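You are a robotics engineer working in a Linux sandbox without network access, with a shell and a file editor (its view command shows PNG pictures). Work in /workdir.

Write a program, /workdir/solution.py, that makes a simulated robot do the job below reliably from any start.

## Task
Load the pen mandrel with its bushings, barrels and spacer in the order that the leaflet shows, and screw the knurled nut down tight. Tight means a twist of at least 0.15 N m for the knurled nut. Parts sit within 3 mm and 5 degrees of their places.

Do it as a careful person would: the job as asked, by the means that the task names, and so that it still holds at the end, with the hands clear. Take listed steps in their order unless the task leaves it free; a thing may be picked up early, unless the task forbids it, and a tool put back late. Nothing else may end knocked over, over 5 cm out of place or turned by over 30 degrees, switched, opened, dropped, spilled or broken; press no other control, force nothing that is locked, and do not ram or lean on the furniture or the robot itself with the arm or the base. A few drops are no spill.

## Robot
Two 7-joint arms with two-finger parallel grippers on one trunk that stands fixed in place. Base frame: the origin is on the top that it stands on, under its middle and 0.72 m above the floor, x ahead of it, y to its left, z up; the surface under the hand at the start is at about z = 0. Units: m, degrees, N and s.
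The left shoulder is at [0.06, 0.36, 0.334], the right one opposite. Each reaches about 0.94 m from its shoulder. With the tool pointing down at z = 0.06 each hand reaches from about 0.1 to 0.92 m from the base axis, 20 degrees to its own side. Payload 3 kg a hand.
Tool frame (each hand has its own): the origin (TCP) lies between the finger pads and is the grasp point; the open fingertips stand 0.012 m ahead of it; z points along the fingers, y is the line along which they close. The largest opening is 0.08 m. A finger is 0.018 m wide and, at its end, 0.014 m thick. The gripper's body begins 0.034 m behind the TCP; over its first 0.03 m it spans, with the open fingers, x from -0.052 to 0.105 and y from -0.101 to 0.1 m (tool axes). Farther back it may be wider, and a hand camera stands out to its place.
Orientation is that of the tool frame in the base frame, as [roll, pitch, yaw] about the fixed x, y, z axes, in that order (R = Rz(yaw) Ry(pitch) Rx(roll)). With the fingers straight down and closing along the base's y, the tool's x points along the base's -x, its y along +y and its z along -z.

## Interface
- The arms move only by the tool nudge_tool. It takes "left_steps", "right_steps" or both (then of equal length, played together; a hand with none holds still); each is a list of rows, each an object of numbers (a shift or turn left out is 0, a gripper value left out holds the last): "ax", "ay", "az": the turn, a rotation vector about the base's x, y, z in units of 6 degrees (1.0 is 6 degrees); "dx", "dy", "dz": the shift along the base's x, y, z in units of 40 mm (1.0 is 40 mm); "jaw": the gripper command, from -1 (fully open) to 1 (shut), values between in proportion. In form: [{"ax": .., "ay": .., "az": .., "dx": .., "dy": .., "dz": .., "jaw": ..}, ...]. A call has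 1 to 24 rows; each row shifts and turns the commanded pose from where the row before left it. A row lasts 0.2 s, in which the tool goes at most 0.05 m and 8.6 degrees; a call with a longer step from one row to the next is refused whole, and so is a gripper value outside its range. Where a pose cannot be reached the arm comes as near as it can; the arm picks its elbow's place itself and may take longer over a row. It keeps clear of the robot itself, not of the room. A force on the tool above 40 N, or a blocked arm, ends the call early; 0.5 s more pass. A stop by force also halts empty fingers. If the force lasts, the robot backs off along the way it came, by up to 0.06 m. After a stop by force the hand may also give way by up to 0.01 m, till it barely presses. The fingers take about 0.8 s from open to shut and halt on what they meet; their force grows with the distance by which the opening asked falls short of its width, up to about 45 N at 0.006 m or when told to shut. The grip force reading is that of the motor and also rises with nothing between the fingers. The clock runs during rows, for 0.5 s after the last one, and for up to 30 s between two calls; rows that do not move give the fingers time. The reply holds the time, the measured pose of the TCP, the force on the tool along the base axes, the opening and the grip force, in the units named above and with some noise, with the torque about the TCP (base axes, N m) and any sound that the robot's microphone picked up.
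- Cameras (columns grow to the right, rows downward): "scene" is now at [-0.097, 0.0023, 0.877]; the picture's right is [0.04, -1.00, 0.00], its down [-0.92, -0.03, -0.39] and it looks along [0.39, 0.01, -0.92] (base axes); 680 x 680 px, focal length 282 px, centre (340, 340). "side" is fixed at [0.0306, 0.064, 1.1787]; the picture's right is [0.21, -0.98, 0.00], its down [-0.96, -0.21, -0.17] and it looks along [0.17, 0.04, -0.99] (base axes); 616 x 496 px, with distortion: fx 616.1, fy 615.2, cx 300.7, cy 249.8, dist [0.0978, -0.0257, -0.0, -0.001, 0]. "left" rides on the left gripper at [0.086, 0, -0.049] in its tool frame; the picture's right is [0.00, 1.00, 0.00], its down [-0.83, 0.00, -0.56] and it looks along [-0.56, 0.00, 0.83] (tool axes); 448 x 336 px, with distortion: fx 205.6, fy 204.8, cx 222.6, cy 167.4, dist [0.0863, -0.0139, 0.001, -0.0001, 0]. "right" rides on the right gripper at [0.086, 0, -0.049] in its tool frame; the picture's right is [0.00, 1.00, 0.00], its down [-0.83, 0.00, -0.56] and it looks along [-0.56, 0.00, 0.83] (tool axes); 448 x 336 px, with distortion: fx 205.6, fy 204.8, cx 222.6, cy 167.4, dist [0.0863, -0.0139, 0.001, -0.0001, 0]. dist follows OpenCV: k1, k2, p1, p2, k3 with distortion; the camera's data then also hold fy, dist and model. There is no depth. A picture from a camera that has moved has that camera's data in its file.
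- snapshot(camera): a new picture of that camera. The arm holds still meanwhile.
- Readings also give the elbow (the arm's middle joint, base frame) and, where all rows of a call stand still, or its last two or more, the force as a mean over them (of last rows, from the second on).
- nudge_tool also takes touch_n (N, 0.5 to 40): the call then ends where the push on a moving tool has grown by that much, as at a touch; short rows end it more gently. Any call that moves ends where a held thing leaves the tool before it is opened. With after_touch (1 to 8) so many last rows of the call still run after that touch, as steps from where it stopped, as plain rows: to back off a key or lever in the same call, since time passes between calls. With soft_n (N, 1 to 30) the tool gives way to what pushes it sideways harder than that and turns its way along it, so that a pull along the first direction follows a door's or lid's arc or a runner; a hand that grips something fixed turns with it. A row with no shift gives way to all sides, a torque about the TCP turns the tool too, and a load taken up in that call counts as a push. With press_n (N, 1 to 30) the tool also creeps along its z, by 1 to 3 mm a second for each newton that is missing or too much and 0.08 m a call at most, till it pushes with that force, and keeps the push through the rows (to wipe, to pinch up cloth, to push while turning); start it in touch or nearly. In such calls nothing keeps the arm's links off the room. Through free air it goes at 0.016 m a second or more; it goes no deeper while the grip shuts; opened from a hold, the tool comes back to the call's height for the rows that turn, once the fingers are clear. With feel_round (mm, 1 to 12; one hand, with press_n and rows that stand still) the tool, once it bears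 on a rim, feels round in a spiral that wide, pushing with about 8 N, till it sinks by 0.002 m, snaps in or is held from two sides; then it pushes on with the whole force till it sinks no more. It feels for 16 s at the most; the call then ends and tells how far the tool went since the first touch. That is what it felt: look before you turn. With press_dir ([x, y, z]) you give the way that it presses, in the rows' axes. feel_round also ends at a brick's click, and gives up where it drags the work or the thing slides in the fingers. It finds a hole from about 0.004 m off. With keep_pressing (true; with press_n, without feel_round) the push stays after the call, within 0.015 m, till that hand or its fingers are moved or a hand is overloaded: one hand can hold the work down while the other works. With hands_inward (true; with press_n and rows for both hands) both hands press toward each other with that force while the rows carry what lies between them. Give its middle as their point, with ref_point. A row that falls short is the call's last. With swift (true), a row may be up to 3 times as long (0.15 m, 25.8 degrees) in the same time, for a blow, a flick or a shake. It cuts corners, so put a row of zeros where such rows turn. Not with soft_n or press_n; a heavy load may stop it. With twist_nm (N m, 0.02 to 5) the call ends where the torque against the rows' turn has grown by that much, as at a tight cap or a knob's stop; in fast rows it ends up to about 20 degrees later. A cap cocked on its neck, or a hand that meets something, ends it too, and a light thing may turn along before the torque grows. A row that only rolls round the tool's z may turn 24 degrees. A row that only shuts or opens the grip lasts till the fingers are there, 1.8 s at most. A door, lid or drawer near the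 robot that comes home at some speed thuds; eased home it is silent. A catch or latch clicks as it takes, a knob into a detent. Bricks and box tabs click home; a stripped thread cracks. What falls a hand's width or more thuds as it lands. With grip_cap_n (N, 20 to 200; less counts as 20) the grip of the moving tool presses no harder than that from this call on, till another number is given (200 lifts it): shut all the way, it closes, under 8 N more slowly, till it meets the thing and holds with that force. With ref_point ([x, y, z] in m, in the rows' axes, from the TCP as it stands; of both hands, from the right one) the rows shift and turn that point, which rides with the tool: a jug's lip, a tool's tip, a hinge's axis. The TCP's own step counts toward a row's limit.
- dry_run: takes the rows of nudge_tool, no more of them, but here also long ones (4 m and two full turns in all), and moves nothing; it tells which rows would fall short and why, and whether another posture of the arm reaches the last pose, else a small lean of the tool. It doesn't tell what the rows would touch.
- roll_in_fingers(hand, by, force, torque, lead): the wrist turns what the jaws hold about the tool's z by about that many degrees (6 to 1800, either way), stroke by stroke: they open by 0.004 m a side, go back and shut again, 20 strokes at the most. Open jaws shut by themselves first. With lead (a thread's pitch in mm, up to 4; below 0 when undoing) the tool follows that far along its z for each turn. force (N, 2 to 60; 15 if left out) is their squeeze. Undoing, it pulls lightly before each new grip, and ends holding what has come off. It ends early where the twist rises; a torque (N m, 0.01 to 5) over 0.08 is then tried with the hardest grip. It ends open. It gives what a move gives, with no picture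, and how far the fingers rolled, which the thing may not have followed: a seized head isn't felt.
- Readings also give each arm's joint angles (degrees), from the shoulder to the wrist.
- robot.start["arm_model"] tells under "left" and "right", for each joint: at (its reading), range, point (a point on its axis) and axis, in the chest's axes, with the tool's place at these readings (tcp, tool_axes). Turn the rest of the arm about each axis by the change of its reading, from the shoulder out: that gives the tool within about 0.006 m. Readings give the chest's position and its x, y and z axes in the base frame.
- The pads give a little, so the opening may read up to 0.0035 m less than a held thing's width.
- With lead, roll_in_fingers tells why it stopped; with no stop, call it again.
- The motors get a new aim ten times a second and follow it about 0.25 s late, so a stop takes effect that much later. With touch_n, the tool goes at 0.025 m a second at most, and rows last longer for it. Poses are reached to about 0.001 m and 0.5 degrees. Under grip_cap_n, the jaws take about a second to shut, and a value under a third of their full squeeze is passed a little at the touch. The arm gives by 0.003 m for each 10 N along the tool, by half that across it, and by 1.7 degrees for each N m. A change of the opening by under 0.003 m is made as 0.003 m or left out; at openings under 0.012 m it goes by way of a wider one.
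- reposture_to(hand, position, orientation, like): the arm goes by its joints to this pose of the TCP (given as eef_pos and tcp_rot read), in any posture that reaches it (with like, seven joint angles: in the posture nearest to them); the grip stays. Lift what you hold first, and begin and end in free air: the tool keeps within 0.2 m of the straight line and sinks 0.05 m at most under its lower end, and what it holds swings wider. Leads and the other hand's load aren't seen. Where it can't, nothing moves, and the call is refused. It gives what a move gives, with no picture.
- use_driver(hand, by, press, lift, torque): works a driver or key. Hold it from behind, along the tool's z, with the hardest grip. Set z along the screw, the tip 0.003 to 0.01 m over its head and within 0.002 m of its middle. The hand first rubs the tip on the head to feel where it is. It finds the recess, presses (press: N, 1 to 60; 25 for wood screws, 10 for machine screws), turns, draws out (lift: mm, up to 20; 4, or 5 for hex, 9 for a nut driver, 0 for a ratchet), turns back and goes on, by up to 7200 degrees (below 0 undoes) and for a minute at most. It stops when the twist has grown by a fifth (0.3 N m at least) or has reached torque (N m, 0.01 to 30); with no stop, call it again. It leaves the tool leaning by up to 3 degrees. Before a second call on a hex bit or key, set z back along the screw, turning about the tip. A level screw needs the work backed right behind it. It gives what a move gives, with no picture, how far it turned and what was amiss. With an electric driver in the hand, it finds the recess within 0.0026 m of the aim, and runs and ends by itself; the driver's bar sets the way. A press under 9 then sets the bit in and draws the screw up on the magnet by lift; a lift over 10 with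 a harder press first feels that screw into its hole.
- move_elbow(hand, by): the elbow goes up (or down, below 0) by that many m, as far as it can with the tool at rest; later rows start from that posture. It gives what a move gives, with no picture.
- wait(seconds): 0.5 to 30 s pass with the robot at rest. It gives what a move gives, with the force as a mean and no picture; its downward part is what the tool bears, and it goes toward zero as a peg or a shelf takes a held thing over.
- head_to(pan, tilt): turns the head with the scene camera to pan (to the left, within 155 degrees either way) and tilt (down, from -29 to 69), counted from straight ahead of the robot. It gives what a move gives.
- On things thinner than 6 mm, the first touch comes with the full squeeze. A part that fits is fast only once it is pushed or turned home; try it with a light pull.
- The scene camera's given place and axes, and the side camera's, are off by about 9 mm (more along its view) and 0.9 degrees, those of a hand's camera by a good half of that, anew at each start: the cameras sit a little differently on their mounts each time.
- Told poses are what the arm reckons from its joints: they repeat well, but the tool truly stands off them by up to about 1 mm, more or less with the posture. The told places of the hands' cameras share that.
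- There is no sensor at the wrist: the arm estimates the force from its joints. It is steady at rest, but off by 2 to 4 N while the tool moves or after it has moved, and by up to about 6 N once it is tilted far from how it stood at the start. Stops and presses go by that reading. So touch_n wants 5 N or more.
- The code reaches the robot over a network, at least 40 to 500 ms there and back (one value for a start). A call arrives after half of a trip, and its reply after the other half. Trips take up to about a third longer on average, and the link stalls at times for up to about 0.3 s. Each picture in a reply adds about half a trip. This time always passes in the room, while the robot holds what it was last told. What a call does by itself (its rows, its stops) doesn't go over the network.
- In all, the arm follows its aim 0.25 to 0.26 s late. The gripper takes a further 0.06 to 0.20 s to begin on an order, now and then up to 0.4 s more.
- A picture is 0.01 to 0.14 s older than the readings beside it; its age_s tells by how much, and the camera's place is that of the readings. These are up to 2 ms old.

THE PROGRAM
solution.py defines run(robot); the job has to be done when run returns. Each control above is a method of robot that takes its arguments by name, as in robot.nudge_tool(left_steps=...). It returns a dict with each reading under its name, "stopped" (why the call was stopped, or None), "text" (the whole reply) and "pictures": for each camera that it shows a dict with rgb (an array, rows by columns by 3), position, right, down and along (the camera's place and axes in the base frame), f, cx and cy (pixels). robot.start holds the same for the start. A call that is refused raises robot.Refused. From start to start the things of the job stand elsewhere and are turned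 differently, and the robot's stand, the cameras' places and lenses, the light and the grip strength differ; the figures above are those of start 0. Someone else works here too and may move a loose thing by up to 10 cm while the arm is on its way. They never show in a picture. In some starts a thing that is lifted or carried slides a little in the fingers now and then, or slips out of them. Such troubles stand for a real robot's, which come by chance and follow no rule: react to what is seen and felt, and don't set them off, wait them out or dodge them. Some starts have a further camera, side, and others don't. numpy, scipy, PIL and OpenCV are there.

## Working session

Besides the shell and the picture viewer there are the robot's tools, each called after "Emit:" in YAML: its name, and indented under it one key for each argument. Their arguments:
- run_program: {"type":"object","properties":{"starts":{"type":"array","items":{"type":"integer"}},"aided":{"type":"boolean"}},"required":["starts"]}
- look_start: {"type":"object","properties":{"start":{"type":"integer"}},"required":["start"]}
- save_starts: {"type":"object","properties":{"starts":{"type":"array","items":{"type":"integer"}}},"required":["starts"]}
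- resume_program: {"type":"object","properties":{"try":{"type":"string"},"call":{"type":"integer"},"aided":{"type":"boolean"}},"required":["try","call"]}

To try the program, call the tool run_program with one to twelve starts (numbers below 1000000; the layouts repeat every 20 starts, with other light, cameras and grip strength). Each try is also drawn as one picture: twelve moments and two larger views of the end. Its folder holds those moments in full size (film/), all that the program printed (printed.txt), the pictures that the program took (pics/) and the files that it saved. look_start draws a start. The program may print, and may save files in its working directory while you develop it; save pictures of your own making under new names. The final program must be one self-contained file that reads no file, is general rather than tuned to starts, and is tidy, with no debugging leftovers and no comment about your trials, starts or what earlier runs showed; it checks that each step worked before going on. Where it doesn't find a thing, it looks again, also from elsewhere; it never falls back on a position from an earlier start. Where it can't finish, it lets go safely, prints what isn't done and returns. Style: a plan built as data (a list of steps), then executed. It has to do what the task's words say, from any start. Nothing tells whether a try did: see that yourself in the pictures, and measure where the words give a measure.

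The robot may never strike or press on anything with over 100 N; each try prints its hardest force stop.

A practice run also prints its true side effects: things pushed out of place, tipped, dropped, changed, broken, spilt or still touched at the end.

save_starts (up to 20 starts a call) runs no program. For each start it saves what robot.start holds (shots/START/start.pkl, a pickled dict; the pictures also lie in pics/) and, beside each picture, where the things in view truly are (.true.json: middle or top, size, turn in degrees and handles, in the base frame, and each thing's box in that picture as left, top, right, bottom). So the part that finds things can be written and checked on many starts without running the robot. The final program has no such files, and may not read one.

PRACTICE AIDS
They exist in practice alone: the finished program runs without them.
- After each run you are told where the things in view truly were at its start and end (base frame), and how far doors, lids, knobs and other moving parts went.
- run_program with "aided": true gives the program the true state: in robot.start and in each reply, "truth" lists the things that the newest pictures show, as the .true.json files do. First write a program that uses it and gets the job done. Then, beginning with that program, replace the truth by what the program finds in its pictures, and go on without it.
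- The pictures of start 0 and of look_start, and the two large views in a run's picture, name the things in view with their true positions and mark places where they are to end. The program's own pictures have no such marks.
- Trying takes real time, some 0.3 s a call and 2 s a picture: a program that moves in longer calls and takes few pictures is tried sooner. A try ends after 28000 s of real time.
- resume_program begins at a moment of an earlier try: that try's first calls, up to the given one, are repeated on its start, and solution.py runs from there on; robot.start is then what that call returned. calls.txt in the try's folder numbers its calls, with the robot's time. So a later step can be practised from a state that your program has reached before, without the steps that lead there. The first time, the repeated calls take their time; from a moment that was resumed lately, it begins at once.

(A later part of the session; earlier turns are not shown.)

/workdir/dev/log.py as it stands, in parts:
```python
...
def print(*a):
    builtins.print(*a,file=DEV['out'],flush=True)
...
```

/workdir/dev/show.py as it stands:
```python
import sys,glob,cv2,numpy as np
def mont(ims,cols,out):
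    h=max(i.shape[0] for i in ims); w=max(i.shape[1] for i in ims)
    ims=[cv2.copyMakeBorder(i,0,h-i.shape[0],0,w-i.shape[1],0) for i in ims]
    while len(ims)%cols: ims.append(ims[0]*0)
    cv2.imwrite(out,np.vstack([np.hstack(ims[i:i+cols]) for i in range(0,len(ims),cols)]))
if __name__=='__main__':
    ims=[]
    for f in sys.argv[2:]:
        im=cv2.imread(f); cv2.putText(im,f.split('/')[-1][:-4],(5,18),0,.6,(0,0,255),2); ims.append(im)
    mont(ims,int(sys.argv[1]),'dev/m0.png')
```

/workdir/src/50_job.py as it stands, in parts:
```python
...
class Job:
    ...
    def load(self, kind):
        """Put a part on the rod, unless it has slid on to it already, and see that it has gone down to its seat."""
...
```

```bash
cd /workdir && cat src/30_parts.py src/20_view.py
```

```text
# ------------------------------------------------------------------------------------------
# Finding the parts
# ------------------------------------------------------------------------------------------

@dataclass(eq=False)
class Part:
    """A loose part. Its lean is 0 when it stands, 90 when its top points along its yaw, 180 on its head."""
    kind: Kind
    centre: np.ndarray
    yaw: float = 0.0
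    lean: float = 0.0
    score: float = 0.0

    @property
    def axes(self):
        return turn(UP, self.yaw) @ turn([0, 1, 0], self.lean)

    @property
    def floor(self):
        """The height of what it rests on."""
        return self.centre[2] - self.kind.underside(self.axes[:, 2])

    @property
    def obstacle(self):
        return box(self.centre, [self.kind.width, self.kind.width, self.kind.height], self.axes)


def prism_edges(width, low, high, sides):
    """A prism's lower, upper and upright edges, each as its ends and the normals of the faces that meet in it."""
    normals = heading(np.arange(sides) * 360 / sides)
    before = np.roll(normals, 1, 0)
    corners = (normals + before) * width / 2 / (1 + normals[0] @ before[0])
    following, up = np.roll(corners, -1, 0), np.tile(UP, (sides, 1))
    return [np.stack(edge, 1) for edge in ((corners + low * UP, following + low * UP, normals, -up),
                                           (corners + high * UP, following + high * UP, normals, up),
                                           (corners + low * UP, corners + high * UP, normals, before))]


@cache
def shape_of(kind):
    """In a part's own frame: pieces of its edges [middle, extent, normal, other normal] and
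    points of its skin [point, normal]."""
    half, sides = kind.height / 2, 4 if kind.square else 14
    edges = prism_edges(kind.width, kind.hub - half, half, sides)
    rims = prism_edges(BORE, -half, half, 8)[:2] + prism_edges(HUB_WIDTH, -half, half, 10)[:bool(kind.hub)]
    edges = np.concatenate(edges + [rim[:, [0, 1, 3, 3]] for rim in rims])
    pieces = []
    for a, b, *normals in edges:
        count = int(np.linalg.norm(b - a) / 0.0075) + 1
        pieces += [[a + (b - a) * (i + 0.5) / count, (b - a) / count, *normals] for i in range(count)]
    around = heading(np.arange(0, 360, 90 if kind.square else 45))
    skin = ([[out * (kind.width + BORE) / 4 + end * half * UP, end * UP] for out in around for end in (1, -1)]
            + [[out * kind.width / 2 + along * half * UP, out] for out in around for along in (-0.4, 0.4)])
    return np.array(pieces), np.array(skin)


CONTRAST_WEIGHTS = np.float32([1, 2.5, 1.5])    # of lightness, redness and yellowness


def edge_evidence(view, centres, pieces, reach):
    """For each placing: the contrast across its edges and the tint just outside its outline, with weights."""
    points = centres[:, None] + pieces[:, :, 0]
    smooth = np.abs(np.sum(pieces[0, :, 2] * pieces[0, :, 3], -1) - 0.9) < 0.05
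    one, other = np.einsum("hpk,hpnk->nhp", view.place - points, pieces[:, :, 2:]) > 0
    starts, ends = view.project(points - pieces[:, :, 1] / 2), view.project(points + pieces[:, :, 1] / 2)
    middles, lengths = (starts + ends) / 2, np.linalg.norm(ends - starts, axis=-1) + 1e-6
    outward = (ends - starts)[..., ::-1] * [-1, 1] / lengths[..., None]
    outward *= np.sign(np.sum(outward * (middles - view.project(centres)[:, None]), -1, keepdims=True))
    step = max(0.9, reach * view.focal[0] / np.linalg.norm(view.place - centres[0]))
    inner, outer, beyond = [sample(view.layers, middles + out * outward) for out in (-step, step, step + 1.5)]
    clear = inner[..., 3] * outer[..., 3]
    contrast = np.sqrt((inner - outer)[..., :3] ** 2 @ CONTRAST_WEIGHTS ** 2)
    tint = np.sqrt(beyond[..., 1:3] ** 2 @ CONTRAST_WEIGHTS[1:] ** 2)
    showing = np.where(smooth, one ^ other, one | other)    # a round side's edges show only in the outline
    return [(clear * np.log1p(contrast / 0.15), lengths * showing * (0.15 + 0.85 * clear)),
            (np.minimum(tint, 0.35), lengths * (one ^ other) * beyond[..., 3])]


def face_evidence(view, kind, centres, skin, bores):
    """For each placing: how far what faces upward is from the kind's colour, and how far a bore that
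    should show fails to or one shows where none should, with weights."""
    spots = centres[:, None] + skin[:, :, 0]
    seen = sample(view.layers, view.project(spots))
    facing = np.einsum("hpk,hpk->hp", view.place - spots, skin[:, :, 1]) > 0
    weights = facing * seen[..., 3] * np.maximum(skin[:, :, 1, 2], 0)
    miss = np.sum(((seen[..., :3] - kind.colour) / kind.colour_spread) ** 2, -1)
    mouth = sample(view.layers, view.project(centres + bores * np.sign(bores[:, 2:]) * kind.height / 2))
    rim = np.r_[[[0, 0, 0]], heading(np.arange(0, 360, 45)) @ view.axes.T * (kind.width + BORE) / 4]
    middle = sample(view.layers, view.project(centres[:, None] + rim))[..., 0]
    no_bore, false_bore = mouth[:, :1] - seen[..., 0] + 0.2, middle[:, 1:].min(1)[:, None] - middle[:, :1]
    amiss = np.where(np.abs(bores[:, 2:]) > 0.7, no_bore, false_bore)
    return [(np.log1p(miss / 2) - 1, weights), (np.clip(amiss, 0, 0.6), weights * mouth[:, 3:])]


def likeness(kind, centres, axes, views, reach):
    """How well parts with these centres and axes fit the views, their edges to within the reach.
    A true part scores 1 or more."""
    pieces, skin = [(shape.reshape(-1, 3) @ np.swapaxes(axes, -1, -2)).reshape((-1,) + shape.shape)
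                    for shape in shape_of(kind)]
    sums = 0
    for view in views:
        evidence = edge_evidence(view, centres, pieces, reach) + face_evidence(view, kind, centres, skin, axes[..., 2])
        sums = sums + np.array([[np.sum(values * weights, 1), weights.sum(1)] for values, weights in evidence])
    contrast, tint, miscolour, wrong_bore = sums[:, 0] / (sums[:, 1] + [[5], [1], [0.5], [0.5]])
    return contrast - tint - 0.3 * miscolour - 1.2 * wrong_bore - 0.2


def best_views(views, point, count=3):
    """The views that show a point from near and from above, the best first."""
    ring = point + 0.009 * heading(np.arange(0, 360, 45))
    merits = []
    for view in views:
        if np.linalg.norm((view.place - point)[:2]) < min(0.3, 1.8 * view.place[2]):
            clear = sample(view.layers, view.project(ring))[:, 3].mean()
            merits += [(clear * view.place[2] / np.linalg.norm(view.place - point) ** 2, view)] if clear > 0.7 else []
    return [view for _, view in sorted(merits, key=lambda entry: -entry[0])][:count]


def fit_part(part, views, span, turns=False):
    """The part moved by up to the span, and if told so turned at will, to where it fits the views best."""
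    def score(reach):
        return lambda places: likeness(part.kind, np.c_[places[:, :2], np.full(len(places), part.centre[2])],
                                       turn(UP, places[:, 2]) @ turn([0, 1, 0], part.lean), views, reach)

    period = (360 if part.kind.hub else 180) if 0 < part.lean < 180 else 90 * part.kind.square
    step, yaw_step = (0.004, 12) if span > 0.01 else (0.002, 12 if part.kind.square else 22.5)
    count, yaw_count = int(np.ceil(span / step)), int(np.ceil(period / yaw_step / 2)) if turns else int(period > 0)
    place = [*part.centre[:2], part.yaw]
    place, value = search(score(0.7 * step), place, [step, step, yaw_step], [count, count, yaw_count], 1)
    while step > 0.0004 and value > 0.4:
        step, yaw_step = step / 2.5, yaw_step / 2.5
        reach = max(0.7 * step, 0.0006)
        place, value = search(score(reach), place, [step, step, yaw_step], [2, 2, 2 * (period > 0)], 1)
    return replace(part, centre=np.r_[place[:2], part.centre[2]], yaw=place[2], score=value)


def oddness(view):
    """How much each pixel differs from its surroundings."""
    window = 2 * int(0.04 * view.focal[0] / view.place[2] / 4) + 1
    small = np.uint8(np.clip(view.layers[2::4, 2::4, :3] * view.layers[2::4, 2::4, 3:] * 80 + 128, 0, 255))
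    around = cv2.resize((np.float32(cv2.medianBlur(small, window)) - 128) / 80, view.size)
    return np.sqrt((view.layers[..., :3] - around) ** 2 @ CONTRAST_WEIGHTS ** 2)


def find_spots(views, points):
    """The points of a grid, 2 mm apart, at which something small stands out in the views; the clearest first."""
    total = weight = np.zeros(points.shape[:2])
    for view in views:
        pixels, steepness = view.project(points), view.place[2] / np.linalg.norm(points - view.place, axis=-1)
        clear = sample(view.layers, pixels)[..., 3] * steepness ** 3
        total, weight = total + clear * np.minimum(sample(oddness(view), pixels), 0.8), weight + clear
    roomy = cv2.erode(np.uint8(weight > 0.01), cv2.getStructuringElement(cv2.MORPH_ELLIPSE, (9, 9)))
    total, weight = [cv2.GaussianBlur(layer, (0, 0), 1.6) for layer in (total, weight)]
    odd = cv2.GaussianBlur(total / (weight + 0.15), (0, 0), 1.2) * roomy
    peaks = (odd == maximum_filter(odd, 9)) & (odd > 0.17)
    return points[peaks][np.argsort(-odd[peaks])]


def guesses_at(spot, floor, kinds, views):
    """Parts of each kind and in each posture that might be at a spot, fitted to the views."""
    views = best_views(views, spot)
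    if not views:
        return []
    patch = grid(spot, 0.004, 0.002, spot[2])
    colour = np.median([sample(view.layers, view.project(patch)) for view in views], axis=(0, 1, 2))
    guesses = []
    for kind in kinds:
        if np.linalg.norm(((colour[:3] - kind.colour) / kind.colour_spread)[1:]) < 3.2:
            for lean in (0, 90, 180)[:2 + bool(kind.hub)]:
                rest = np.r_[spot[:2], floor + (kind.width if lean == 90 else kind.height) / 2]
                span = (0.028 if lean else 0.016) if kind.square else 0.006
                guesses.append(fit_part(Part(kind, rest, 0, lean), views, span, turns=True))
    return guesses


LEAST_SCORE, UNSEEN_SCORE, KNOWN_BONUS = 0.7, 1.1, 0.25
LEAN_BONUS = {0: 0.08, 90: -0.06, 180: 0.19}    # evens out how readily each posture fits


def find_parts(views, points, wanted, known):
    """The loose parts of the wanted kinds: those known before, where the views bear them out or
    don't show their places, and those newly seen at the points of a grid."""
    ranked = []
    for part in known:
        others = grown([other.obstacle for other in known if other is not part], 0.005)
        showing = [view for view in best_views(views, part.centre) if not hidden(view.place, part.centre, others)]
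        part = fit_part(part, showing, 0.004) if showing else part
        rank = part.score + LEAN_BONUS[part.lean] + KNOWN_BONUS / len(showing) ** 2 if showing else UNSEEN_SCORE
        ranked.append((rank, part))
    doubtful = [np.r_[part.centre[:2], part.floor + 0.010] for part in known if part.lean]
    for spot in doubtful + list(find_spots(views, points)):
        if not any(part.score > 1.25 and distance(spot, [part.obstacle]) < 0.002 for _, part in ranked[len(known):]):
            ranked += [(guess.score + LEAN_BONUS[guess.lean], guess)
                       for guess in guesses_at(spot, spot[2] - 0.010, set(wanted), views)]
    places = []     # for each place, the best guess of all and the best of each kind
    for rank, part in sorted(ranked, key=lambda entry: -entry[0]):
        core = part.centre + np.outer([-0.3, 0, 0.3], part.axes[:, 2]) * part.kind.height
        eyes = [] if part in known else [view.place for view in best_views(views, part.centre)]
        taken = [guesses for leader, guesses in places if distance(core, [leader.obstacle]).min() < part.kind.width / 4]
        leaders = grown([leader.obstacle for leader, _ in places], 0.005)
        if taken:
            taken[0].setdefault(part.kind, (rank, part))
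        elif not eyes or not all(hidden(eye, part.centre, leaders) for eye in eyes):
            places.append((part, {part.kind: (rank, part)}))
    gains = np.array([[max(guesses.get(kind, [0])[0] - LEAST_SCORE, 0) for _, guesses in places] for kind in wanted])
    return [places[place][1][wanted[slot]][1] for slot, place in zip(*linear_sum_assignment(gains, maximize=True))
            if gains[slot, place] > 0]


def outline_on_rod(view, kind, lower_end):
    """The contrast at the fainter of the two flanks that a part would show on the rod in a view from the side."""
    across = np.cross(UP, view.place - lower_end)
    offsets = np.arange(kind.width / 2 - 0.002, kind.width / 2 * (1.42 if kind.square else 1) + 0.0021, 0.0005)
    line = lower_end + np.linspace(0.002, kind.height - 0.001, 12)[:, None] * UP
    points = line + np.multiply.outer([offsets, -offsets], across / np.linalg.norm(across))[:, :, None]
    colours = sample(view.layers, view.project(points))[..., :3]
    contrast = np.sqrt((colours[:, 4:] - colours[:, :-4]) ** 2 @ CONTRAST_WEIGHTS ** 2)
    return np.median(contrast, axis=2).max(1).min()


def nut_height(view, rod):
    """The height of the nut's lower end on the rod, from a view close by; None if the view doesn't show it."""
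    def score(centres):
        return likeness(NUT, centres, np.tile(np.eye(3), (len(centres), 1, 1)), [view], 0.0007)

    centre, value = search(score, rod + ROD_TOP * UP, [0.001] * 3, [2, 2, 9], 2)
    return centre[2] - NUT.height / 2 if value > LEAST_SCORE else None


# ------------------------------------------------------------------------------------------
# Pictures
# ------------------------------------------------------------------------------------------

FINGER_BOXES = [(0.006, 0.0, [0.020, 0.014, 0.022]), (0.012, -0.014, [0.022, 0.019, 0.016]),
                (0.016, -0.035, [0.024, 0.026, 0.030])]     # how far out, how far along, size


def camera_axes(picture):
    return Rotation.from_matrix(np.array([picture["right"], picture["down"], picture["along"]]).T).as_matrix()


class View:
    """A picture and its camera. A hand's camera is placed by the hand's reading and its mount."""

    def __init__(self, picture, arm=None):
        self.rgb = picture["rgb"].astype(np.float32)
        red, green, blue = np.moveaxis(np.log(self.rgb + 8), -1, 0)
        self.light, self.redness, self.yellowness = (red + green + blue) / 3, red - green, green - blue
        self.size = np.array(self.rgb.shape[1::-1])
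        self.focal = np.array([picture["f"], picture.get("fy", picture["f"])])
        self.middle = np.array([picture["cx"], picture["cy"]])
        self.distortion = np.array(picture.get("dist", np.zeros(5)), float)
        self.place, self.axes = np.array(picture["position"], float), camera_axes(picture)
        self.fingers = []
        if arm:
            self.tcp, self.tool, self.opening = arm.position, self.axes @ arm.camera_axes.T, arm.opening
            self.fingers = [box(self.tcp + self.tool @ [0, side * (self.opening / 2 + out), z], size, self.tool)
                            for side in (1, -1) for out, z, size in FINGER_BOXES]
            self.told = self.tcp + self.tool @ arm.camera_place, self.axes
            self.remount(arm.mount)

    def remount(self, mount):
        """Shift and turn the camera from its told place, in its own axes."""
        place, axes = self.told
        self.place, self.axes = place + axes @ mount[:3], axes @ Rotation.from_rotvec(mount[3:]).as_matrix()
        return self

    def project(self, points):
        local = np.reshape(points - self.place, (-1, 3)) @ self.axes
        x, y = local.T[:2] / np.maximum(local[:, 2], 1e-3)
        k1, k2, p1, p2, k3 = self.distortion
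        r2 = np.minimum(x * x + y * y, 3.0)
        gain = 1 + r2 * (k1 + r2 * (k2 + r2 * k3)) + 2 * (p2 * x + p1 * y)
        pixels = np.stack([x * gain + r2 * p2, y * gain + r2 * p1], -1) * self.focal + self.middle
        return pixels.reshape(np.shape(points)[:-1] + (2,))

    def shows(self, pixels, margin=2):
        return ((pixels > margin) & (pixels < self.size - 1 - margin)).all(-1)

    def sees(self, points):
        """Which points lie in the picture and are not hidden by the camera's own fingers."""
        return self.shows(self.project(points)) & ~hidden(self.place, points, self.fingers)

    def study(self, obstacles, bench=None):
        """Work out the layers in which parts are sought: the colours against the bench's, and where
        the picture is clear of the fingers and of these obstacles."""
        pixels = np.stack(np.meshgrid(*[np.arange(1.5, length, 4) for length in self.size]), -1)
        flat = cv2.undistortPoints((pixels.reshape(-1, 1, 2) - self.middle) / self.focal, np.eye(3), self.distortion)
        rays = np.dstack([flat.reshape(pixels.shape), np.ones(pixels.shape[:2])]) @ self.axes.T
        ground = self.place + rays * (self.place[2] - 0.003) / np.maximum(-rays[..., 2:], 0.1)
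        clear = ~hidden(self.place, ground, self.fingers + grown(obstacles, 0.003))
        colours = np.dstack([self.light, self.redness, self.yellowness])
        on_bench = colours[2::4, 2::4][clear & (distance(ground, [BENCH]) < 0.01)]
        self.bench = np.median(on_bench, axis=0) if bench is None or (obstacles and len(on_bench) > 1000) else bench
        clear = cv2.resize(clear.astype(np.float32), self.size, interpolation=cv2.INTER_LINEAR)
        self.layers = np.dstack([cv2.GaussianBlur(colours - self.bench, (0, 0), 0.5), np.float32(clear > 0.7)])
        return self


def hidden(eye, points, obstacles):
    """Which points have an obstacle between them and the eye."""
    rays = np.reshape(points - eye, (-1, 3))
    blocked = np.zeros(len(rays), bool)
    for obstacle in obstacles:
        centre, axes, half, radius = obstacle
        origin, local = (eye - centre) @ axes, rays @ axes + 1e-12
        sides = np.copysign(half + radius, local)
        enter = np.maximum(((-sides - origin) / local).max(1), 0)
        leave = np.minimum(((sides - origin) / local).min(1), 1)
        near = np.flatnonzero((enter < leave) & ~blocked)
        inside = eye + rays[near] * np.linspace(enter[near], leave[near], 7)[1:-1, :, None]
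        blocked[near] = distance(inside, [obstacle]).min(0) < 1e-6
    return blocked.reshape(np.shape(points)[:-1])


def sample(image, pixels):
    """The image's values at an array of pixels [column, row]; outside the image they are 0."""
    flat = np.reshape(pixels, (-1, 2))
    sheet = np.zeros((len(flat) // 512 + 1, 512, 2), np.float32)
    sheet.reshape(-1, 2)[:len(flat)] = flat
    values = cv2.remap(image, sheet, None, cv2.INTER_LINEAR).reshape((-1,) + image.shape[2:])
    return values[:len(flat)].reshape(np.shape(pixels)[:-1] + image.shape[2:])


def grid(centre, half, step, z=0.0):
    """Points of a level rectangle, with x along the first axis and y along the second."""
    counts = [round(extent / step) for extent in np.broadcast_to(half, 2)]
    along, across = [np.arange(-count, count + 1) * step for count in counts]
    return np.stack(np.broadcast_arrays(centre[0] + along[:, None], centre[1] + across, z), -1)


def search(score, start, steps, counts, rounds=3):
    """The best-scoring values on a grid round the start, then on ever finer grids round the best."""
    best, steps = np.array(start, float), np.array(steps, float)
    for _ in range(rounds):
        axes = [value + step * np.arange(-count, count + 1) for value, step, count in zip(best, steps, counts)]
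        trials = np.stack(np.meshgrid(*axes), -1).reshape(-1, len(best))
        scores = np.concatenate([score(batch) for batch in np.array_split(trials, 1 + len(trials) // 500)])
        best, steps, counts = trials[scores.argmax()], steps / 2.5, np.minimum(counts, 2)
    return best, scores.max()
```

```bash
cd /workdir && F=1 python dev/sum.py 047_start135 275 350 f | cut -c1-200 | head -90
```

```text
  275 nudg l is_on_rod [174.3, 26.5, 255.4] [180.0, 0.2, 109.0] F [0.5, -1.6, -2.0] Tz -0.19 w 0.0796 t 598.2
275 STEP start the nut on the thread
275 left best_take 792 ([0.324, -0.301, 0.015, -140.0, -10.0], gap 35 merit -14) 5.0s
  276 nudg l go [341.0, -239.2, 254.9] [179.9, 10.0, 39.9] F [0.3, 0.4, -0.5] Tz -0.3 w 0.0796 t 603.3
  277 repo l go [340.0, -239.8, 254.9] [179.8, 9.9, 40.0] F [0.9, 0.1, -1.1] Tz -0.22 w 0.0796 t 604.8
  278 nudg l pick [340.0, -239.8, 254.8] [179.8, 10.0, 40.0] F [0.8, 0.1, -1.2] Tz -0.23 w 0.036 t 606.2
  280 nudg l pick [330.1, -278.5, 104.9] [179.9, 10.0, 40.0] F [0.0, -0.2, -0.1] Tz -0.21 w 0.036 t 608.7
  282 nudg l pick [326.7, -292.4, 50.0] [179.9, 10.0, 40.0] F [-0.3, 0.1, 0.6] Tz -0.35 w 0.036 t 610.9
  284 nudg l pick touch_n=12 [325.0, -301.7, 14.6] [179.8, 10.0, 40.0] F [1.4, -0.6, 2.8] Tz -0.14 w 0.036 t 614.3
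  285 nudg l pick [325.0, -301.7, 14.7] [179.8, 10.0, 40.0] F [1.4, -0.5, 3.2] Tz -0.13 w 0.0228 t 615.5
  286 nudg l pick [340.6, -240.6, 255.5] [179.8, 10.0, 40.0] F [0.4, -0.5, -2.3] Tz -0.1 w 0.0228 t 618.8
286 left choose_spot 180 ([0.33, 0.075, 0.015, -30.0, -10.0], gap 36 merit -1) 0.8s
  287 nudg l go [312.0, 86.3, 254.4] [179.7, 9.8, 149.7] F [-0.5, -2.5, -0.6] Tz -0.28 w 0.0228 t 627.4
  288 repo l go [311.8, 85.2, 255.3] [-179.8, 10.1, 149.7] F [0.1, -1.5, -0.1] Tz -0.22 w 0.0228 t 629.2
  289 nudg l put_down [316.6, 83.0, 185.4] [-179.8, 10.0, 149.8] F [0.9, -0.4, 1.3] Tz -0.36 w 0.0 t 630.6 heard: thud | row 4 SLIP
289 Could not start the nut on the thread: the left hand ...: row 4 SLIP.
  290 wait r recover [379.8, -499.9, 380.0] [-179.9, 0.2, 156.0] F [1.2, -0.4, -0.8] Tz -0.01 w 0.034 t 633.4
  291 nudg l let_go [316.6, 83.0, 185.3] [-179.8, 10.1, 149.7] F [0.9, -0.2, 1.3] Tz -0.36 w 0.036 t 634.7
  292 nudg l rise [311.6, 86.5, 255.4] [-179.8, 10.1, 149.8] F [0.5, -1.7, -1.4] Tz -0.21 w 0.036 t 636.2
292 PARTS [] missing ['knurled nut']
292 left scan 68 ([0.15, -0.025, 0.255, -90.0, 30.0], gap 36 merit 3) 0.8s
  294 nudg l go [150.1, -24.3, 254.8] [180.0, -30.2, 90.0] F [-1.5, -0.7, 0.1] Tz -0.2 w 0.036 t 640.5
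  295 nudg l scan [150.2, -24.2, 254.8] [180.0, -30.2, 90.1] F [-1.4, -0.7, 0.1] Tz -0.2 w 0.08 t 642.3
295 left scan 68 ([0.362, -0.021, 0.255, -60.0, 30.0], gap 54 merit 3) 0.7s
  297 nudg l go [362.4, -21.0, 255.3] [-179.9, -30.0, 120.1] F [-1.1, -1.9, 0.2] Tz -0.12 w 0.08 t 645.7
  298 repo l go [362.5, -21.1, 255.0] [-179.9, -29.9, 120.0] F [-0.3, -1.6, -0.6] Tz -0.27 w 0.08 t 647.4
  299 nudg l scan [362.3, -21.2, 254.9] [-179.9, -30.0, 120.0] F [-0.3, -1.7, -0.6] Tz -0.27 w 0.08 t 648.4
299 left scan 68 ([0.371, 0.238, 0.255, -30.0, 30.0], gap 47 merit 3) 0.5s
  301 nudg l go [371.2, 237.3, 254.4] [179.9, -29.9, 150.2] F [0.2, -2.0, 0.4] Tz -0.12 w 0.08 t 651.9
  302 nudg l scan [371.3, 237.3, 254.8] [179.9, -29.9, 150.1] F [0.1, -2.1, 0.3] Tz -0.12 w 0.08 t 652.9
302 left scan 68 ([0.192, 0.179, 0.255, -60.0, 30.0], gap 61 merit 3) 0.3s
  304 nudg l go [192.4, 178.9, 255.0] [180.0, -30.0, 119.9] F [0.2, 0.0, -0.8] Tz -0.17 w 0.08 t 655.9
  305 nudg l scan [192.4, 178.9, 255.0] [-179.9, -30.0, 120.0] F [0.1, 0.0, -0.8] Tz -0.17 w 0.08 t 656.9
305 PARTS [] missing ['knurled nut']
305 right scan 68 ([0.133, -0.008, 0.255, 30.0, 20.0], gap 39 merit 1) 0.5s
305 left withdraw 1 ([0.38, 0.5, 0.38, 24.0, 0.0], gap 54 merit -0) 0.1s
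  307 nudg l withdraw [379.8, 500.7, 379.8] [179.8, 0.1, -156.0] F [0.6, -3.0, -1.0] Tz -0.13 w 0.08 t 664.2
  308 repo l withdraw [380.0, 499.7, 379.2] [179.8, 0.0, -156.1] F [0.9, -1.2, -0.1] Tz -0.18 w 0.08 t 665.6
  309 repo l withdraw [379.8, 499.8, 379.6] [179.8, 0.0, -156.1] F [0.9, -1.0, 0.3] Tz -0.2 w 0.08 t 667.1
  310 nudg r go [133.1, -8.7, 254.4] [-179.7, -19.7, -150.1] F [-0.8, 0.2, -1.1] Tz 0.0 w 0.034 t 671.5
  311 repo r go [133.2, -8.5, 255.2] [-180.0, -20.0, -150.1] F [0.2, -0.9, -0.6] Tz 0.08 w 0.034 t 673.3
  312 repo r go [133.3, -8.7, 254.4] [-179.9, -20.0, -150.2] F [-0.7, 1.0, -0.1] Tz 0.09 w 0.034 t 675.0
  313 nudg r scan [133.3, -8.7, 254.6] [-179.9, -20.0, -150.2] F [-0.7, 0.9, -0.3] Tz 0.09 w 0.0796 t 676.6
313 right scan 68 ([0.362, 0.023, 0.255, 60.0, 30.0], gap 55 merit 3) 0.6s
  315 nudg r go [362.6, 22.9, 254.8] [179.8, -30.1, -120.2] F [-1.0, -0.6, -0.7] Tz -0.11 w 0.0796 t 680.0
  316 nudg r scan [362.2, 23.1, 255.0] [179.9, -30.0, -120.2] F [-1.0, -0.4, -0.8] Tz -0.08 w 0.0796 t 681.0
316 right scan 68 ([0.372, -0.236, 0.255, 30.0, 30.0], gap 46 merit 3) 0.6s
  318 nudg r go [371.5, -235.6, 254.9] [179.9, -29.8, -150.0] F [-0.4, -0.8, -0.6] Tz 0.05 w 0.0796 t 684.6
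  319 repo r go [372.6, -235.7, 255.2] [179.9, -29.8, -150.0] F [-0.6, -0.9, -1.0] Tz -0.02 w 0.0796 t 686.1
  320 nudg r scan [372.6, -235.6, 255.3] [179.9, -29.8, -150.0] F [-0.8, -1.1, -0.9] Tz -0.01 w 0.0796 t 687.1
320 right scan 68 ([0.192, -0.177, 0.255, 60.0, 30.0], gap 60 merit 3) 0.4s
  322 nudg r go [192.0, -177.5, 255.3] [-179.9, -30.2, -120.1] F [0.8, -0.3, 0.4] Tz -0.04 w 0.0796 t 690.1
  323 nudg r scan [192.2, -177.4, 255.3] [-179.9, -30.2, -120.1] F [0.5, -0.2, 0.4] Tz -0.04 w 0.0796 t 691.1
323 PARTS [] missing ['knurled nut']
323 right scan 68 ([0.323, -0.462, 0.255, -30.0, 30.0], gap 63 merit 3) 0.4s
  325 nudg r go [323.0, -462.3, 255.0] [179.8, -30.2, 150.0] F [0.1, 1.2, -0.2] Tz 0.06 w 0.0796 t 698.8
  326 repo r go [323.1, -461.9, 255.2] [179.8, -30.2, 150.1] F [0.3, 1.0, -0.4] Tz 0.04 w 0.0796 t 700.3
  327 nudg r scan [323.1, -461.9, 255.4] [179.9, -30.1, 150.1] F [0.2, 1.0, -0.4] Tz 0.05 w 0.0796 t 701.2
327 right scan 68 ([0.508, -0.443, 0.255, -120.0, 30.0], gap 45 merit 2) 0.3s
  329 nudg r go [507.7, -443.3, 254.7] [179.8, -30.1, 60.1] F [-0.1, -0.4, 0.5] Tz 0.09 w 0.0796 t 705.5
  330 nudg r scan [507.5, -443.4, 254.8] [179.7, -30.1, 60.2] F [-0.2, -0.3, 0.4] Tz 0.06 w 0.0796 t 706.5
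330 right scan 68 ([0.508, -0.223, 0.255, -120.0, 30.0], gap 21 merit -1) 0.2s
  332 nudg r go [507.7, -222.6, 254.6] [179.7, -30.1, 60.2] F [0.8, 0.2, -0.7] Tz 0.07 w 0.0796 t 709.3
  333 repo r go [508.1, -222.9, 255.0] [179.8, -30.1, 60.2] F [0.7, -0.4, 0.8] Tz 0.17 w 0.0796 t 710.8
  334 nudg r scan [508.0, -222.8, 255.0] [179.8, -30.1, 60.2] F [0.6, -0.4, 0.7] Tz 0.16 w 0.0796 t 711.8
334 right scan 68 ([0.104, -0.101, 0.255, 210.0, 0.0], gap 31 merit -4) 0.3s
  336 nudg r go [309.2, -101.4, 255.2] [180.0, -16.2, -148.8] F [-0.3, -1.0, -0.5] Tz 0.02 w 0.0796 t 718.0
  337 nudg r go [131.1, -93.9, 255.0] [-179.9, -2.3, 2.5] F [0.2, -1.3, -0.2] Tz -0.03 w 0.0796 t 723.4
  338 nudg r go [103.8, -101.8, 255.0] [179.9, -0.1, 30.1] F [0.3, -0.6, 0.6] Tz -0.02 w 0.0796 t 725.2
  339 nudg r scan [103.9, -101.7, 255.0] [179.9, -0.1, 30.0] F [0.1, -0.6, 0.5] Tz -0.03 w 0.0796 t 726.2
339 right scan 68 ([0.326, -0.649, 0.255, 0.0, 30.0], gap 45 merit 2) 0.6s
  341 nudg r go [379.8, -423.0, 255.5] [179.8, -21.3, -119.0] F [0.1, -1.0, -0.2] Tz 0.01 w 0.0796 t 732.5
  342 nudg r go [326.2, -648.7, 254.8] [180.0, -30.1, 179.9] F [0.4, -2.3, 0.3] Tz -0.07 w 0.0796 t 735.3
  343 repo r go [326.1, -649.0, 254.7] [180.0, -30.1, 180.0] F [0.1, -0.9, -0.7] Tz -0.04 w 0.0796 t 736.8
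  344 nudg r scan [326.1, -649.0, 254.8] [180.0, -30.1, 180.0] F [0.3, -1.1, -0.7] Tz -0.04 w 0.0796 t 737.8
344 right scan 68 ([0.081, -0.606, 0.255, -90.0, 30.0], gap 85 merit 3) 0.4s
  346 nudg r go [81.2, -606.2, 254.9] [179.7, -30.0, 90.0] F [0.9, -0.5, 0.1] Tz 0.06 w 0.0796 t 742.2
  347 repo r go [81.5, -606.1, 254.9] [179.8, -30.0, 90.1] F [-0.4, -1.6, -0.2] Tz 0.06 w 0.0796 t 743.5
  348 nudg r scan [81.5, -606.2, 255.0] [179.8, -30.0, 90.1] F [-0.5, -1.7, -0.5] Tz 0.05 w 0.0796 t 744.6
348 PARTS ['knurled [-14, -663, 12] lean 90 s 1.04 OFF 663'] missing []
348 left best_take 231 None 0.6s
348 right best_take 231 ([-0.014, -0.663, 0.016, -74.7, 50.0], gap 8 merit -38) 0.8s
348 left best_take 7245 None 12.3s
348 right best_take 7245 ([-0.014, -0.663, 0.016, -74.7, 50.0], gap 8 merit -38) 4.0s
  350 nudg r go [15.6, -770.5, 254.8] [-179.9, -50.1, 105.3] F [1.9, -1.8, -0.9] Tz 0.13 w 0.0796 t 767.2
```

```bash
cd /workdir && F=1 python dev/sum.py 047_start135 1378 1396 f | cut -c1-220; ls runs/047_start135 runs/047_start135/film
```

```text
  1378 nudg l go [380.0, 423.8, 254.9] [-179.8, -21.2, 118.8] F [-0.7, -1.9, -0.1] Tz -0.22 w 0.0796 t 3204.1
  1379 nudg l go [324.9, 650.0, 255.2] [-179.9, -29.8, -180.0] F [0.0, -1.7, 0.3] Tz 0.06 w 0.0796 t 3206.9
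  1380 repo l go [324.7, 650.2, 255.0] [-179.9, -29.9, 179.9] F [-0.6, -1.3, 0.4] Tz 0.12 w 0.0796 t 3208.4
  1381 nudg l scan [324.8, 650.2, 255.2] [-179.9, -29.8, 179.9] F [-0.7, -1.3, 0.5] Tz 0.11 w 0.0796 t 3209.4
1381 left scan 68 ([0.08, 0.605, 0.255, 90.0, 30.0], gap 86 merit 3) 0.4s
  1383 nudg l go [80.2, 604.7, 254.6] [-180.0, -29.8, -89.8] F [1.8, -0.9, 0.7] Tz -0.23 w 0.0796 t 3213.8
  1384 repo l go [80.3, 604.8, 254.8] [-180.0, -29.9, -89.9] F [1.3, -1.2, 0.8] Tz -0.38 w 0.0796 t 3215.1
  1385 nudg l scan [80.3, 604.8, 254.8] [-180.0, -29.9, -89.9] F [1.2, -1.2, 0.8] Tz -0.38 w 0.0796 t 3216.1
1385 PARTS ['knurled [-53, 580, 12] lean 90 s 0.87 OFF 592'] missing []
1385 left best_take 231 ([-0.053, 0.58, 0.015, 86.4, 10.0], gap 24 merit -58) 0.4s
1385 right best_take 231 None 0.5s
1385 left best_take 7245 ([-0.053, 0.58, 0.015, 86.4, 10.0], gap 24 merit -58) 6.3s
1385 right best_take 7245 None 11.1s
1385 left best_take 6210 ([-0.053, 0.58, 0.015, 161.4, 15.0], gap 42 merit -57) 5.2s
1385 right best_take 6210 None 11.6s
  1387 nudg l go [-83.0, 589.7, 255.2] [180.0, -14.9, -18.4] F [0.6, -0.5, -0.1] Tz -0.42 w 0.0796 t 3249.7
  1388 repo l go [-82.6, 589.8, 255.1] [180.0, -14.9, -18.5] F [-1.3, -0.6, 1.0] Tz -0.23 w 0.0796 t 3251.3
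  1389 repo l go [-82.7, 589.5, 254.7] [180.0, -14.9, -18.5] F [-1.1, -0.4, 0.8] Tz -0.32 w 0.0796 t 3252.9
  1390 nudg l pick [-82.7, 589.4, 254.7] [180.0, -14.9, -18.5] F [-1.2, -0.5, 0.8] Tz -0.32 w 0.0356 t 3254.3
1390 PARTS ['knurled [-51, 582, 12] lean 90 s 0.62 OFF 594'] missing []
  1392 nudg l pick [-77.9, 589.2, 219.1] [-179.8, -15.2, -17.9] F [-1.5, -1.7, 2.3] Tz -0.26 w 0.0356 t 3256.9 | row 3 the force on the tool passed its limit at 137 N (the readings are from after the 
1392 Could not start the nut on the thread: the left hand ...: row 3 the force on the tool passed its limit at 137 N (the readings are from after the stop).
  1393 wait r recover [379.7, -500.1, 380.0] [180.0, 0.1, 156.0] F [-0.6, -2.0, -1.7] Tz -0.09 w 0.08 t 3259.6
  1394 nudg l rise [-81.9, 590.6, 253.9] [179.8, -15.0, -17.7] F [-0.5, -0.9, -0.9] Tz -0.27 w 0.0356 t 3261.1
1394 PARTS ['knurled [-47, 585, 12] lean 90 s 0.53 OFF 597'] missing []
1394 left best_take 231 ([-0.047, 0.585, 0.015, 90.0, 10.0], gap 27 merit -60) 0.9s
1394 right best_take 231 None 0.5s
1394 left best_take 7245 ([-0.047, 0.585, 0.016, 122.0, 20.0], gap 41 merit -60) 7.9s
1394 right best_take 7245 None 11.5s
1394 left best_take 6210 ([-0.047, 0.585, 0.015, -15.0, -15.0], gap 35 merit -58) 7.3s
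1394 right best_take 6210 None 11.0s
  1396 nudg l go [-78.5, 593.0, 254.0] [179.8, 10.4, -167.9] F [-0.9, -0.3, 0.2] Tz -0.15 w 0.0356 t 3297.0
runs/047_start135:
calls.txt
film
film.png
log.txt
pics
printed.txt
solution.py
views.pkl

runs/047_start135/film:
00_0s.png
01_75s.png
02_127s.png
03_291s.png
04_565s.png
05_867s.png
06_1087s.png
07_1499s.png
08_2064s.png
09_2686s.png
10_2977s.png
11_3330s.png
```

View /workdir/runs/047_start135/film.png

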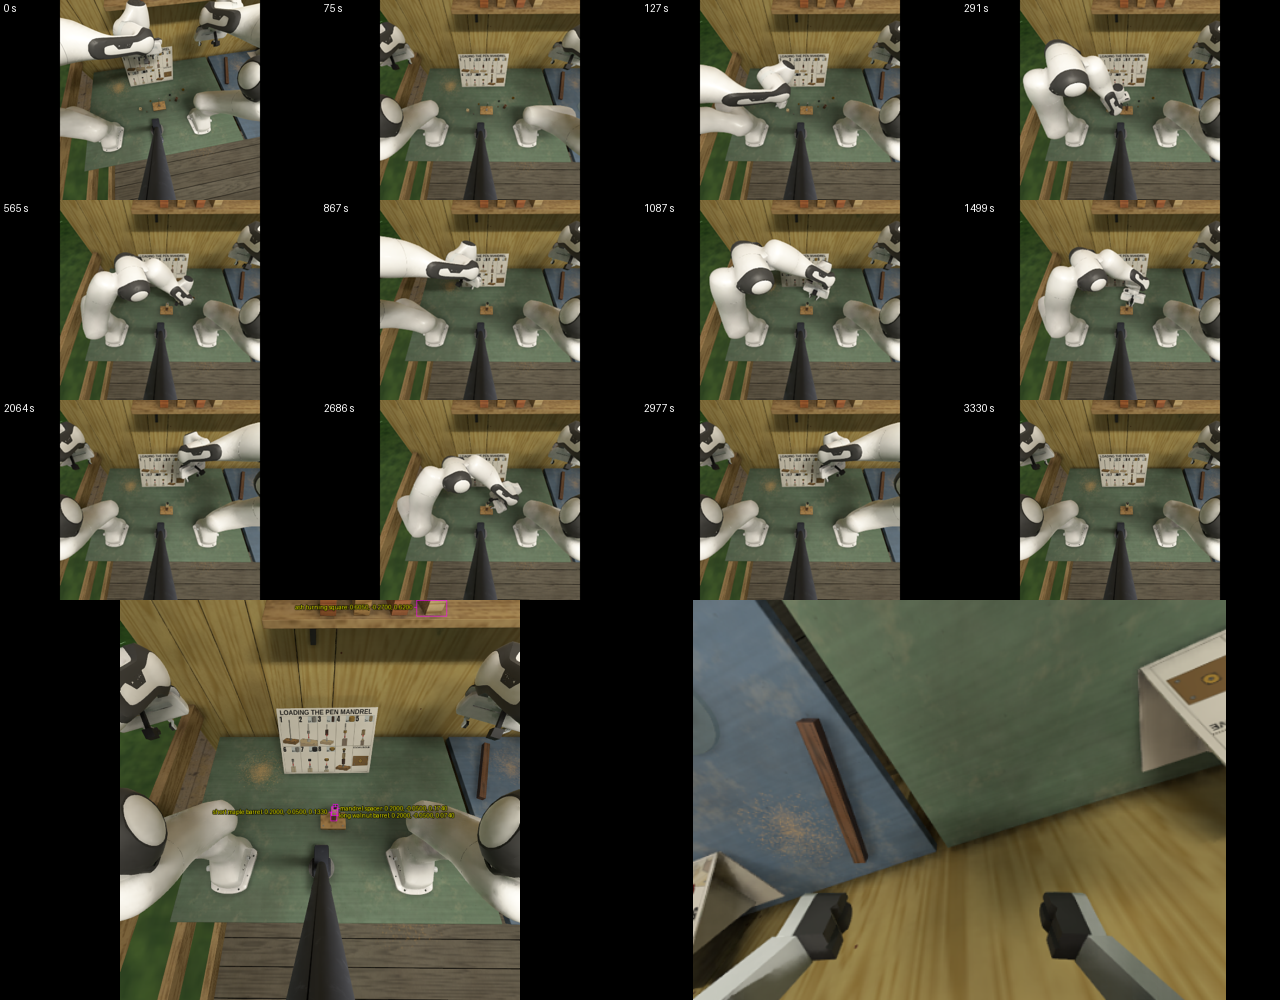

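```bash
cd /workdir && cat dev/data.py && python - <<'E'
import pickle,cv2,numpy as np
d=pickle.load(open('runs/047_start135/views.pkl','rb'))
V=d['views']; print(len(V))
sel=[v for v in V if v['n'] in (296,300,303,306,314,340,349,447,1386,1391,1395)]
print([(v['n'],v['side'],v['who']) for v in sel])
ims=[cv2.cvtColor(cv2.imdecode(v['png'],1),cv2.COLOR_RGB2BGR) for v in sel]
for v,i in zip(sel,ims): cv2.putText(i,str(v['n']),(5,20),0,0.7,(0,0,255),2)
while len(ims)%4: ims.append(ims[0]*0)
cv2.imwrite('/tmp/m.png',np.vstack([np.hstack(ims[i:i+4]) for i in range(0,len(ims),4)]))
for v in V:
    t=[x for x in v['truth'] if 'nut' in x['name']]
    if v['n']>288 and t and v['n']<600: print(v['n'],v['side'],v['who'],np.round(v['tcp'],3),t[0]['centre'],t[0].get('tilt'))
E
```

```text
import sys,pickle,glob,types,time
sys.path.insert(0,'/workdir/dev')
exec(''.join(open(f).read() for f in sorted(glob.glob('/workdir/src/*.py'))))
from show import mont
np.set_printoptions(precision=3,suppress=True,linewidth=190)
def load_run(name):
    d=pickle.load(open(f'/workdir/runs/{name}/views.pkl','rb')); out=[]
    for r in d['views']:
        pic=dict(r['pic'],rgb=cv2.imdecode(r['png'],1))
        arm=types.SimpleNamespace(position=r['tcp'],camera_axes=r['camera_axes'],camera_place=r['camera_place'],opening=r['opening'],mount=r['mount'])
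        v=View(pic,arm); v.r=r; v.side=r['side']; v.n=r['n']; v.who=r['who']; v.truth=r['truth']; out.append(v)
    return d['start'],out
def true_parts(things,low=.035):
    out=[]
    for t in things:
        k=[k for k in KINDS if k.name in t['name']]
        if k and t['centre'][2]<low: out.append(Part(k[0],np.array(t['centre']),t['yaw'],float(t['tilt'])))
    return out
def crop(v,p,half=.02,size=150):
    c=v.project(p); d=(p-v.place)@v.axes[:,2]; s=half*v.focal[0]/d
    M=np.array([[2*s/size,0,c[0]-s],[0,2*s/size,c[1]-s]])
    return cv2.warpAffine(v.rgb,M,(size,size),flags=cv2.INTER_CUBIC|cv2.WARP_INVERSE_MAP).clip(0,255).astype(np.uint8)[:,:,::-1].copy(),M
RUNS=['008_start0','008_start1']+['009_start%d'%s for s in (2,3,6,8,11,13,15,19)]
350
[(296, 'left', 'look'), (300, 'left', 'look'), (303, 'left', 'look'), (306, 'left', 'look'), (314, 'right', 'look'), (340, 'right', 'look'), (349, 'right', 'look'), (1386, 'left', 'look'), (1391, 'left', 'look'), (1395, 'left', 'look')]
293 left look [0.312 0.086 0.255] [0.2, -0.05, 0.074] 0
296 left look [ 0.15  -0.024  0.255] [0.2, -0.05, 0.074] 0
300 left look [ 0.362 -0.021  0.255] [0.2, -0.05, 0.074] 0
303 left look [0.371 0.237 0.255] [0.2, -0.05, 0.074] 0
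306 left look [0.192 0.179 0.255] [0.2, -0.05, 0.074] 0
314 right look [ 0.133 -0.009  0.255] [0.2, -0.05, 0.074] 0
317 right look [0.362 0.023 0.255] [0.2, -0.05, 0.074] 0
321 right look [ 0.373 -0.236  0.255] [0.2, -0.05, 0.074] 0
324 right look [ 0.192 -0.177  0.255] [0.2, -0.05, 0.074] 0
328 right look [ 0.323 -0.462  0.255] [0.2, -0.05, 0.074] 0
331 right look [ 0.507 -0.443  0.255] [0.2, -0.05, 0.074] 0
335 right look [ 0.508 -0.223  0.255] [0.2, -0.05, 0.074] 0
340 right look [ 0.104 -0.102  0.255] [0.2, -0.05, 0.074] 0
345 right look [ 0.326 -0.649  0.255] [0.2, -0.05, 0.074] 0
349 right look [ 0.082 -0.606  0.255] [0.2, -0.05, 0.074] 0
353 right look [ 0.016 -0.77   0.255] [0.2, -0.05, 0.074] 0
356 right look [ 0.016 -0.77   0.255] [0.2, -0.05, 0.074] 0
363 right look [ 0.173 -0.012  0.255] [0.2, -0.05, 0.074] 0
366 right look [0.362 0.023 0.255] [0.2, -0.05, 0.074] 0
370 right look [ 0.372 -0.236  0.255] [0.2, -0.05, 0.074] 0
374 right look [ 0.192 -0.177  0.255] [0.2, -0.05, 0.074] 0
382 left look [0.132 0.01  0.255] [0.2, -0.05, 0.074] 0
385 left look [ 0.363 -0.022  0.255] [0.2, -0.05, 0.074] 0
389 left look [0.371 0.238 0.255] [0.2, -0.05, 0.074] 0
392 left look [0.192 0.178 0.255] [0.2, -0.05, 0.074] 0
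396 left look [0.321 0.462 0.255] [0.2, -0.05, 0.074] 0
399 left look [0.507 0.441 0.255] [0.2, -0.05, 0.074] 0
403 left look [0.508 0.222 0.255] [0.2, -0.05, 0.074] 0
408 left look [0.105 0.099 0.255] [0.2, -0.05, 0.074] 0
413 left look [0.325 0.65  0.255] [0.2, -0.05, 0.074] 0
417 left look [0.08  0.605 0.255] [0.2, -0.05, 0.074] 0
420 left look [-0.022  0.633  0.255] [0.2, -0.05, 0.074] 0
423 left look [-0.022  0.633  0.255] [0.2, -0.05, 0.074] 0
426 left look [0.122 0.639 0.256] [0.2, -0.05, 0.074] 0
429 left look [0.122 0.639 0.256] [0.2, -0.05, 0.074] 0
436 left look [0.172 0.013 0.254] [0.2, -0.05, 0.074] 0
439 left look [ 0.362 -0.021  0.255] [0.2, -0.05, 0.074] 0
442 left look [0.371 0.237 0.254] [0.2, -0.05, 0.074] 0
445 left look [0.192 0.178 0.255] [0.2, -0.05, 0.074] 0
448 left look [ 0.319 -0.15   0.255] [0.2, -0.05, 0.074] 0
450 left look [ 0.275 -0.115  0.134] [0.2, -0.05, 0.074] 0
452 left look [ 0.255 -0.099  0.079] [0.2, -0.05, 0.074] 0
458 left look [ 0.319 -0.15   0.255] [0.2, -0.05, 0.074] 0
461 left look [0.174 0.    0.255] [0.2, -0.05, 0.074] 0
464 left look [ 0.362 -0.022  0.255] [0.2, -0.05, 0.074] 0
467 left look [0.371 0.237 0.255] [0.2, -0.05, 0.074] 0
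470 left look [0.193 0.179 0.254] [0.2, -0.05, 0.074] 0
476 left look [ 0.302 -0.118  0.254] [0.2, -0.05, 0.074] 0
478 left look [ 0.268 -0.101  0.134] [0.2, -0.05, 0.074] 0
480 left look [ 0.253 -0.093  0.079] [0.2, -0.05, 0.074] 0
486 left look [ 0.302 -0.118  0.256] [0.2, -0.05, 0.074] 0
490 left look [ 0.162 -0.022  0.255] [0.2, -0.05, 0.074] 0
493 left look [ 0.363 -0.021  0.255] [0.2, -0.05, 0.074] 0
496 left look [0.371 0.237 0.255] [0.2, -0.05, 0.074] 0
499 left look [0.193 0.179 0.254] [0.2, -0.05, 0.074] 0
508 right look [ 0.296 -0.126  0.255] [0.2, -0.05, 0.074] 0
510 right look [ 0.265 -0.105  0.134] [0.2, -0.05, 0.074] 0
512 right look [ 0.25  -0.095  0.079] [0.2, -0.05, 0.074] 0
518 right look [ 0.295 -0.126  0.255] [0.2, -0.05, 0.074] 0
522 right look [ 0.253 -0.061  0.255] [0.2, -0.05, 0.074] 0
526 right look [0.362 0.023 0.255] [0.2, -0.05, 0.074] 0
529 right look [ 0.371 -0.236  0.255] [0.2, -0.05, 0.074] 0
532 right look [ 0.192 -0.177  0.255] [0.2, -0.05, 0.074] 0
539 left look [0.132 0.01  0.255] [0.2, -0.05, 0.074] 0
542 left look [ 0.362 -0.021  0.256] [0.2, -0.05, 0.074] 0
546 left look [0.371 0.238 0.255] [0.2, -0.05, 0.074] 0
549 left look [0.192 0.179 0.255] [0.2, -0.05, 0.074] 0
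553 left look [0.322 0.462 0.255] [0.2, -0.05, 0.074] 0
556 left look [0.508 0.442 0.255] [0.2, -0.05, 0.074] 0
560 left look [0.508 0.221 0.255] [0.2, -0.05, 0.074] 0
565 left look [0.104 0.1   0.255] [0.2, -0.05, 0.074] 0
570 left look [0.324 0.65  0.255] [0.2, -0.05, 0.074] 0
574 left look [0.08  0.605 0.255] [0.2, -0.05, 0.074] 0
578 left look [-0.055  0.633  0.255] [0.2, -0.05, 0.074] 0
581 left look [-0.055  0.633  0.255] [0.2, -0.05, 0.074] 0
584 left look [0.211 0.612 0.255] [0.2, -0.05, 0.074] 0
587 left look [0.211 0.612 0.255] [0.2, -0.05, 0.074] 0
591 left look [0.368 0.503 0.255] [0.2, -0.05, 0.074] 0
594 left look [0.368 0.503 0.255] [0.2, -0.05, 0.074] 0
599 left look [ 0.172 -0.012  0.255] [0.2, -0.05, 0.074] 0
```

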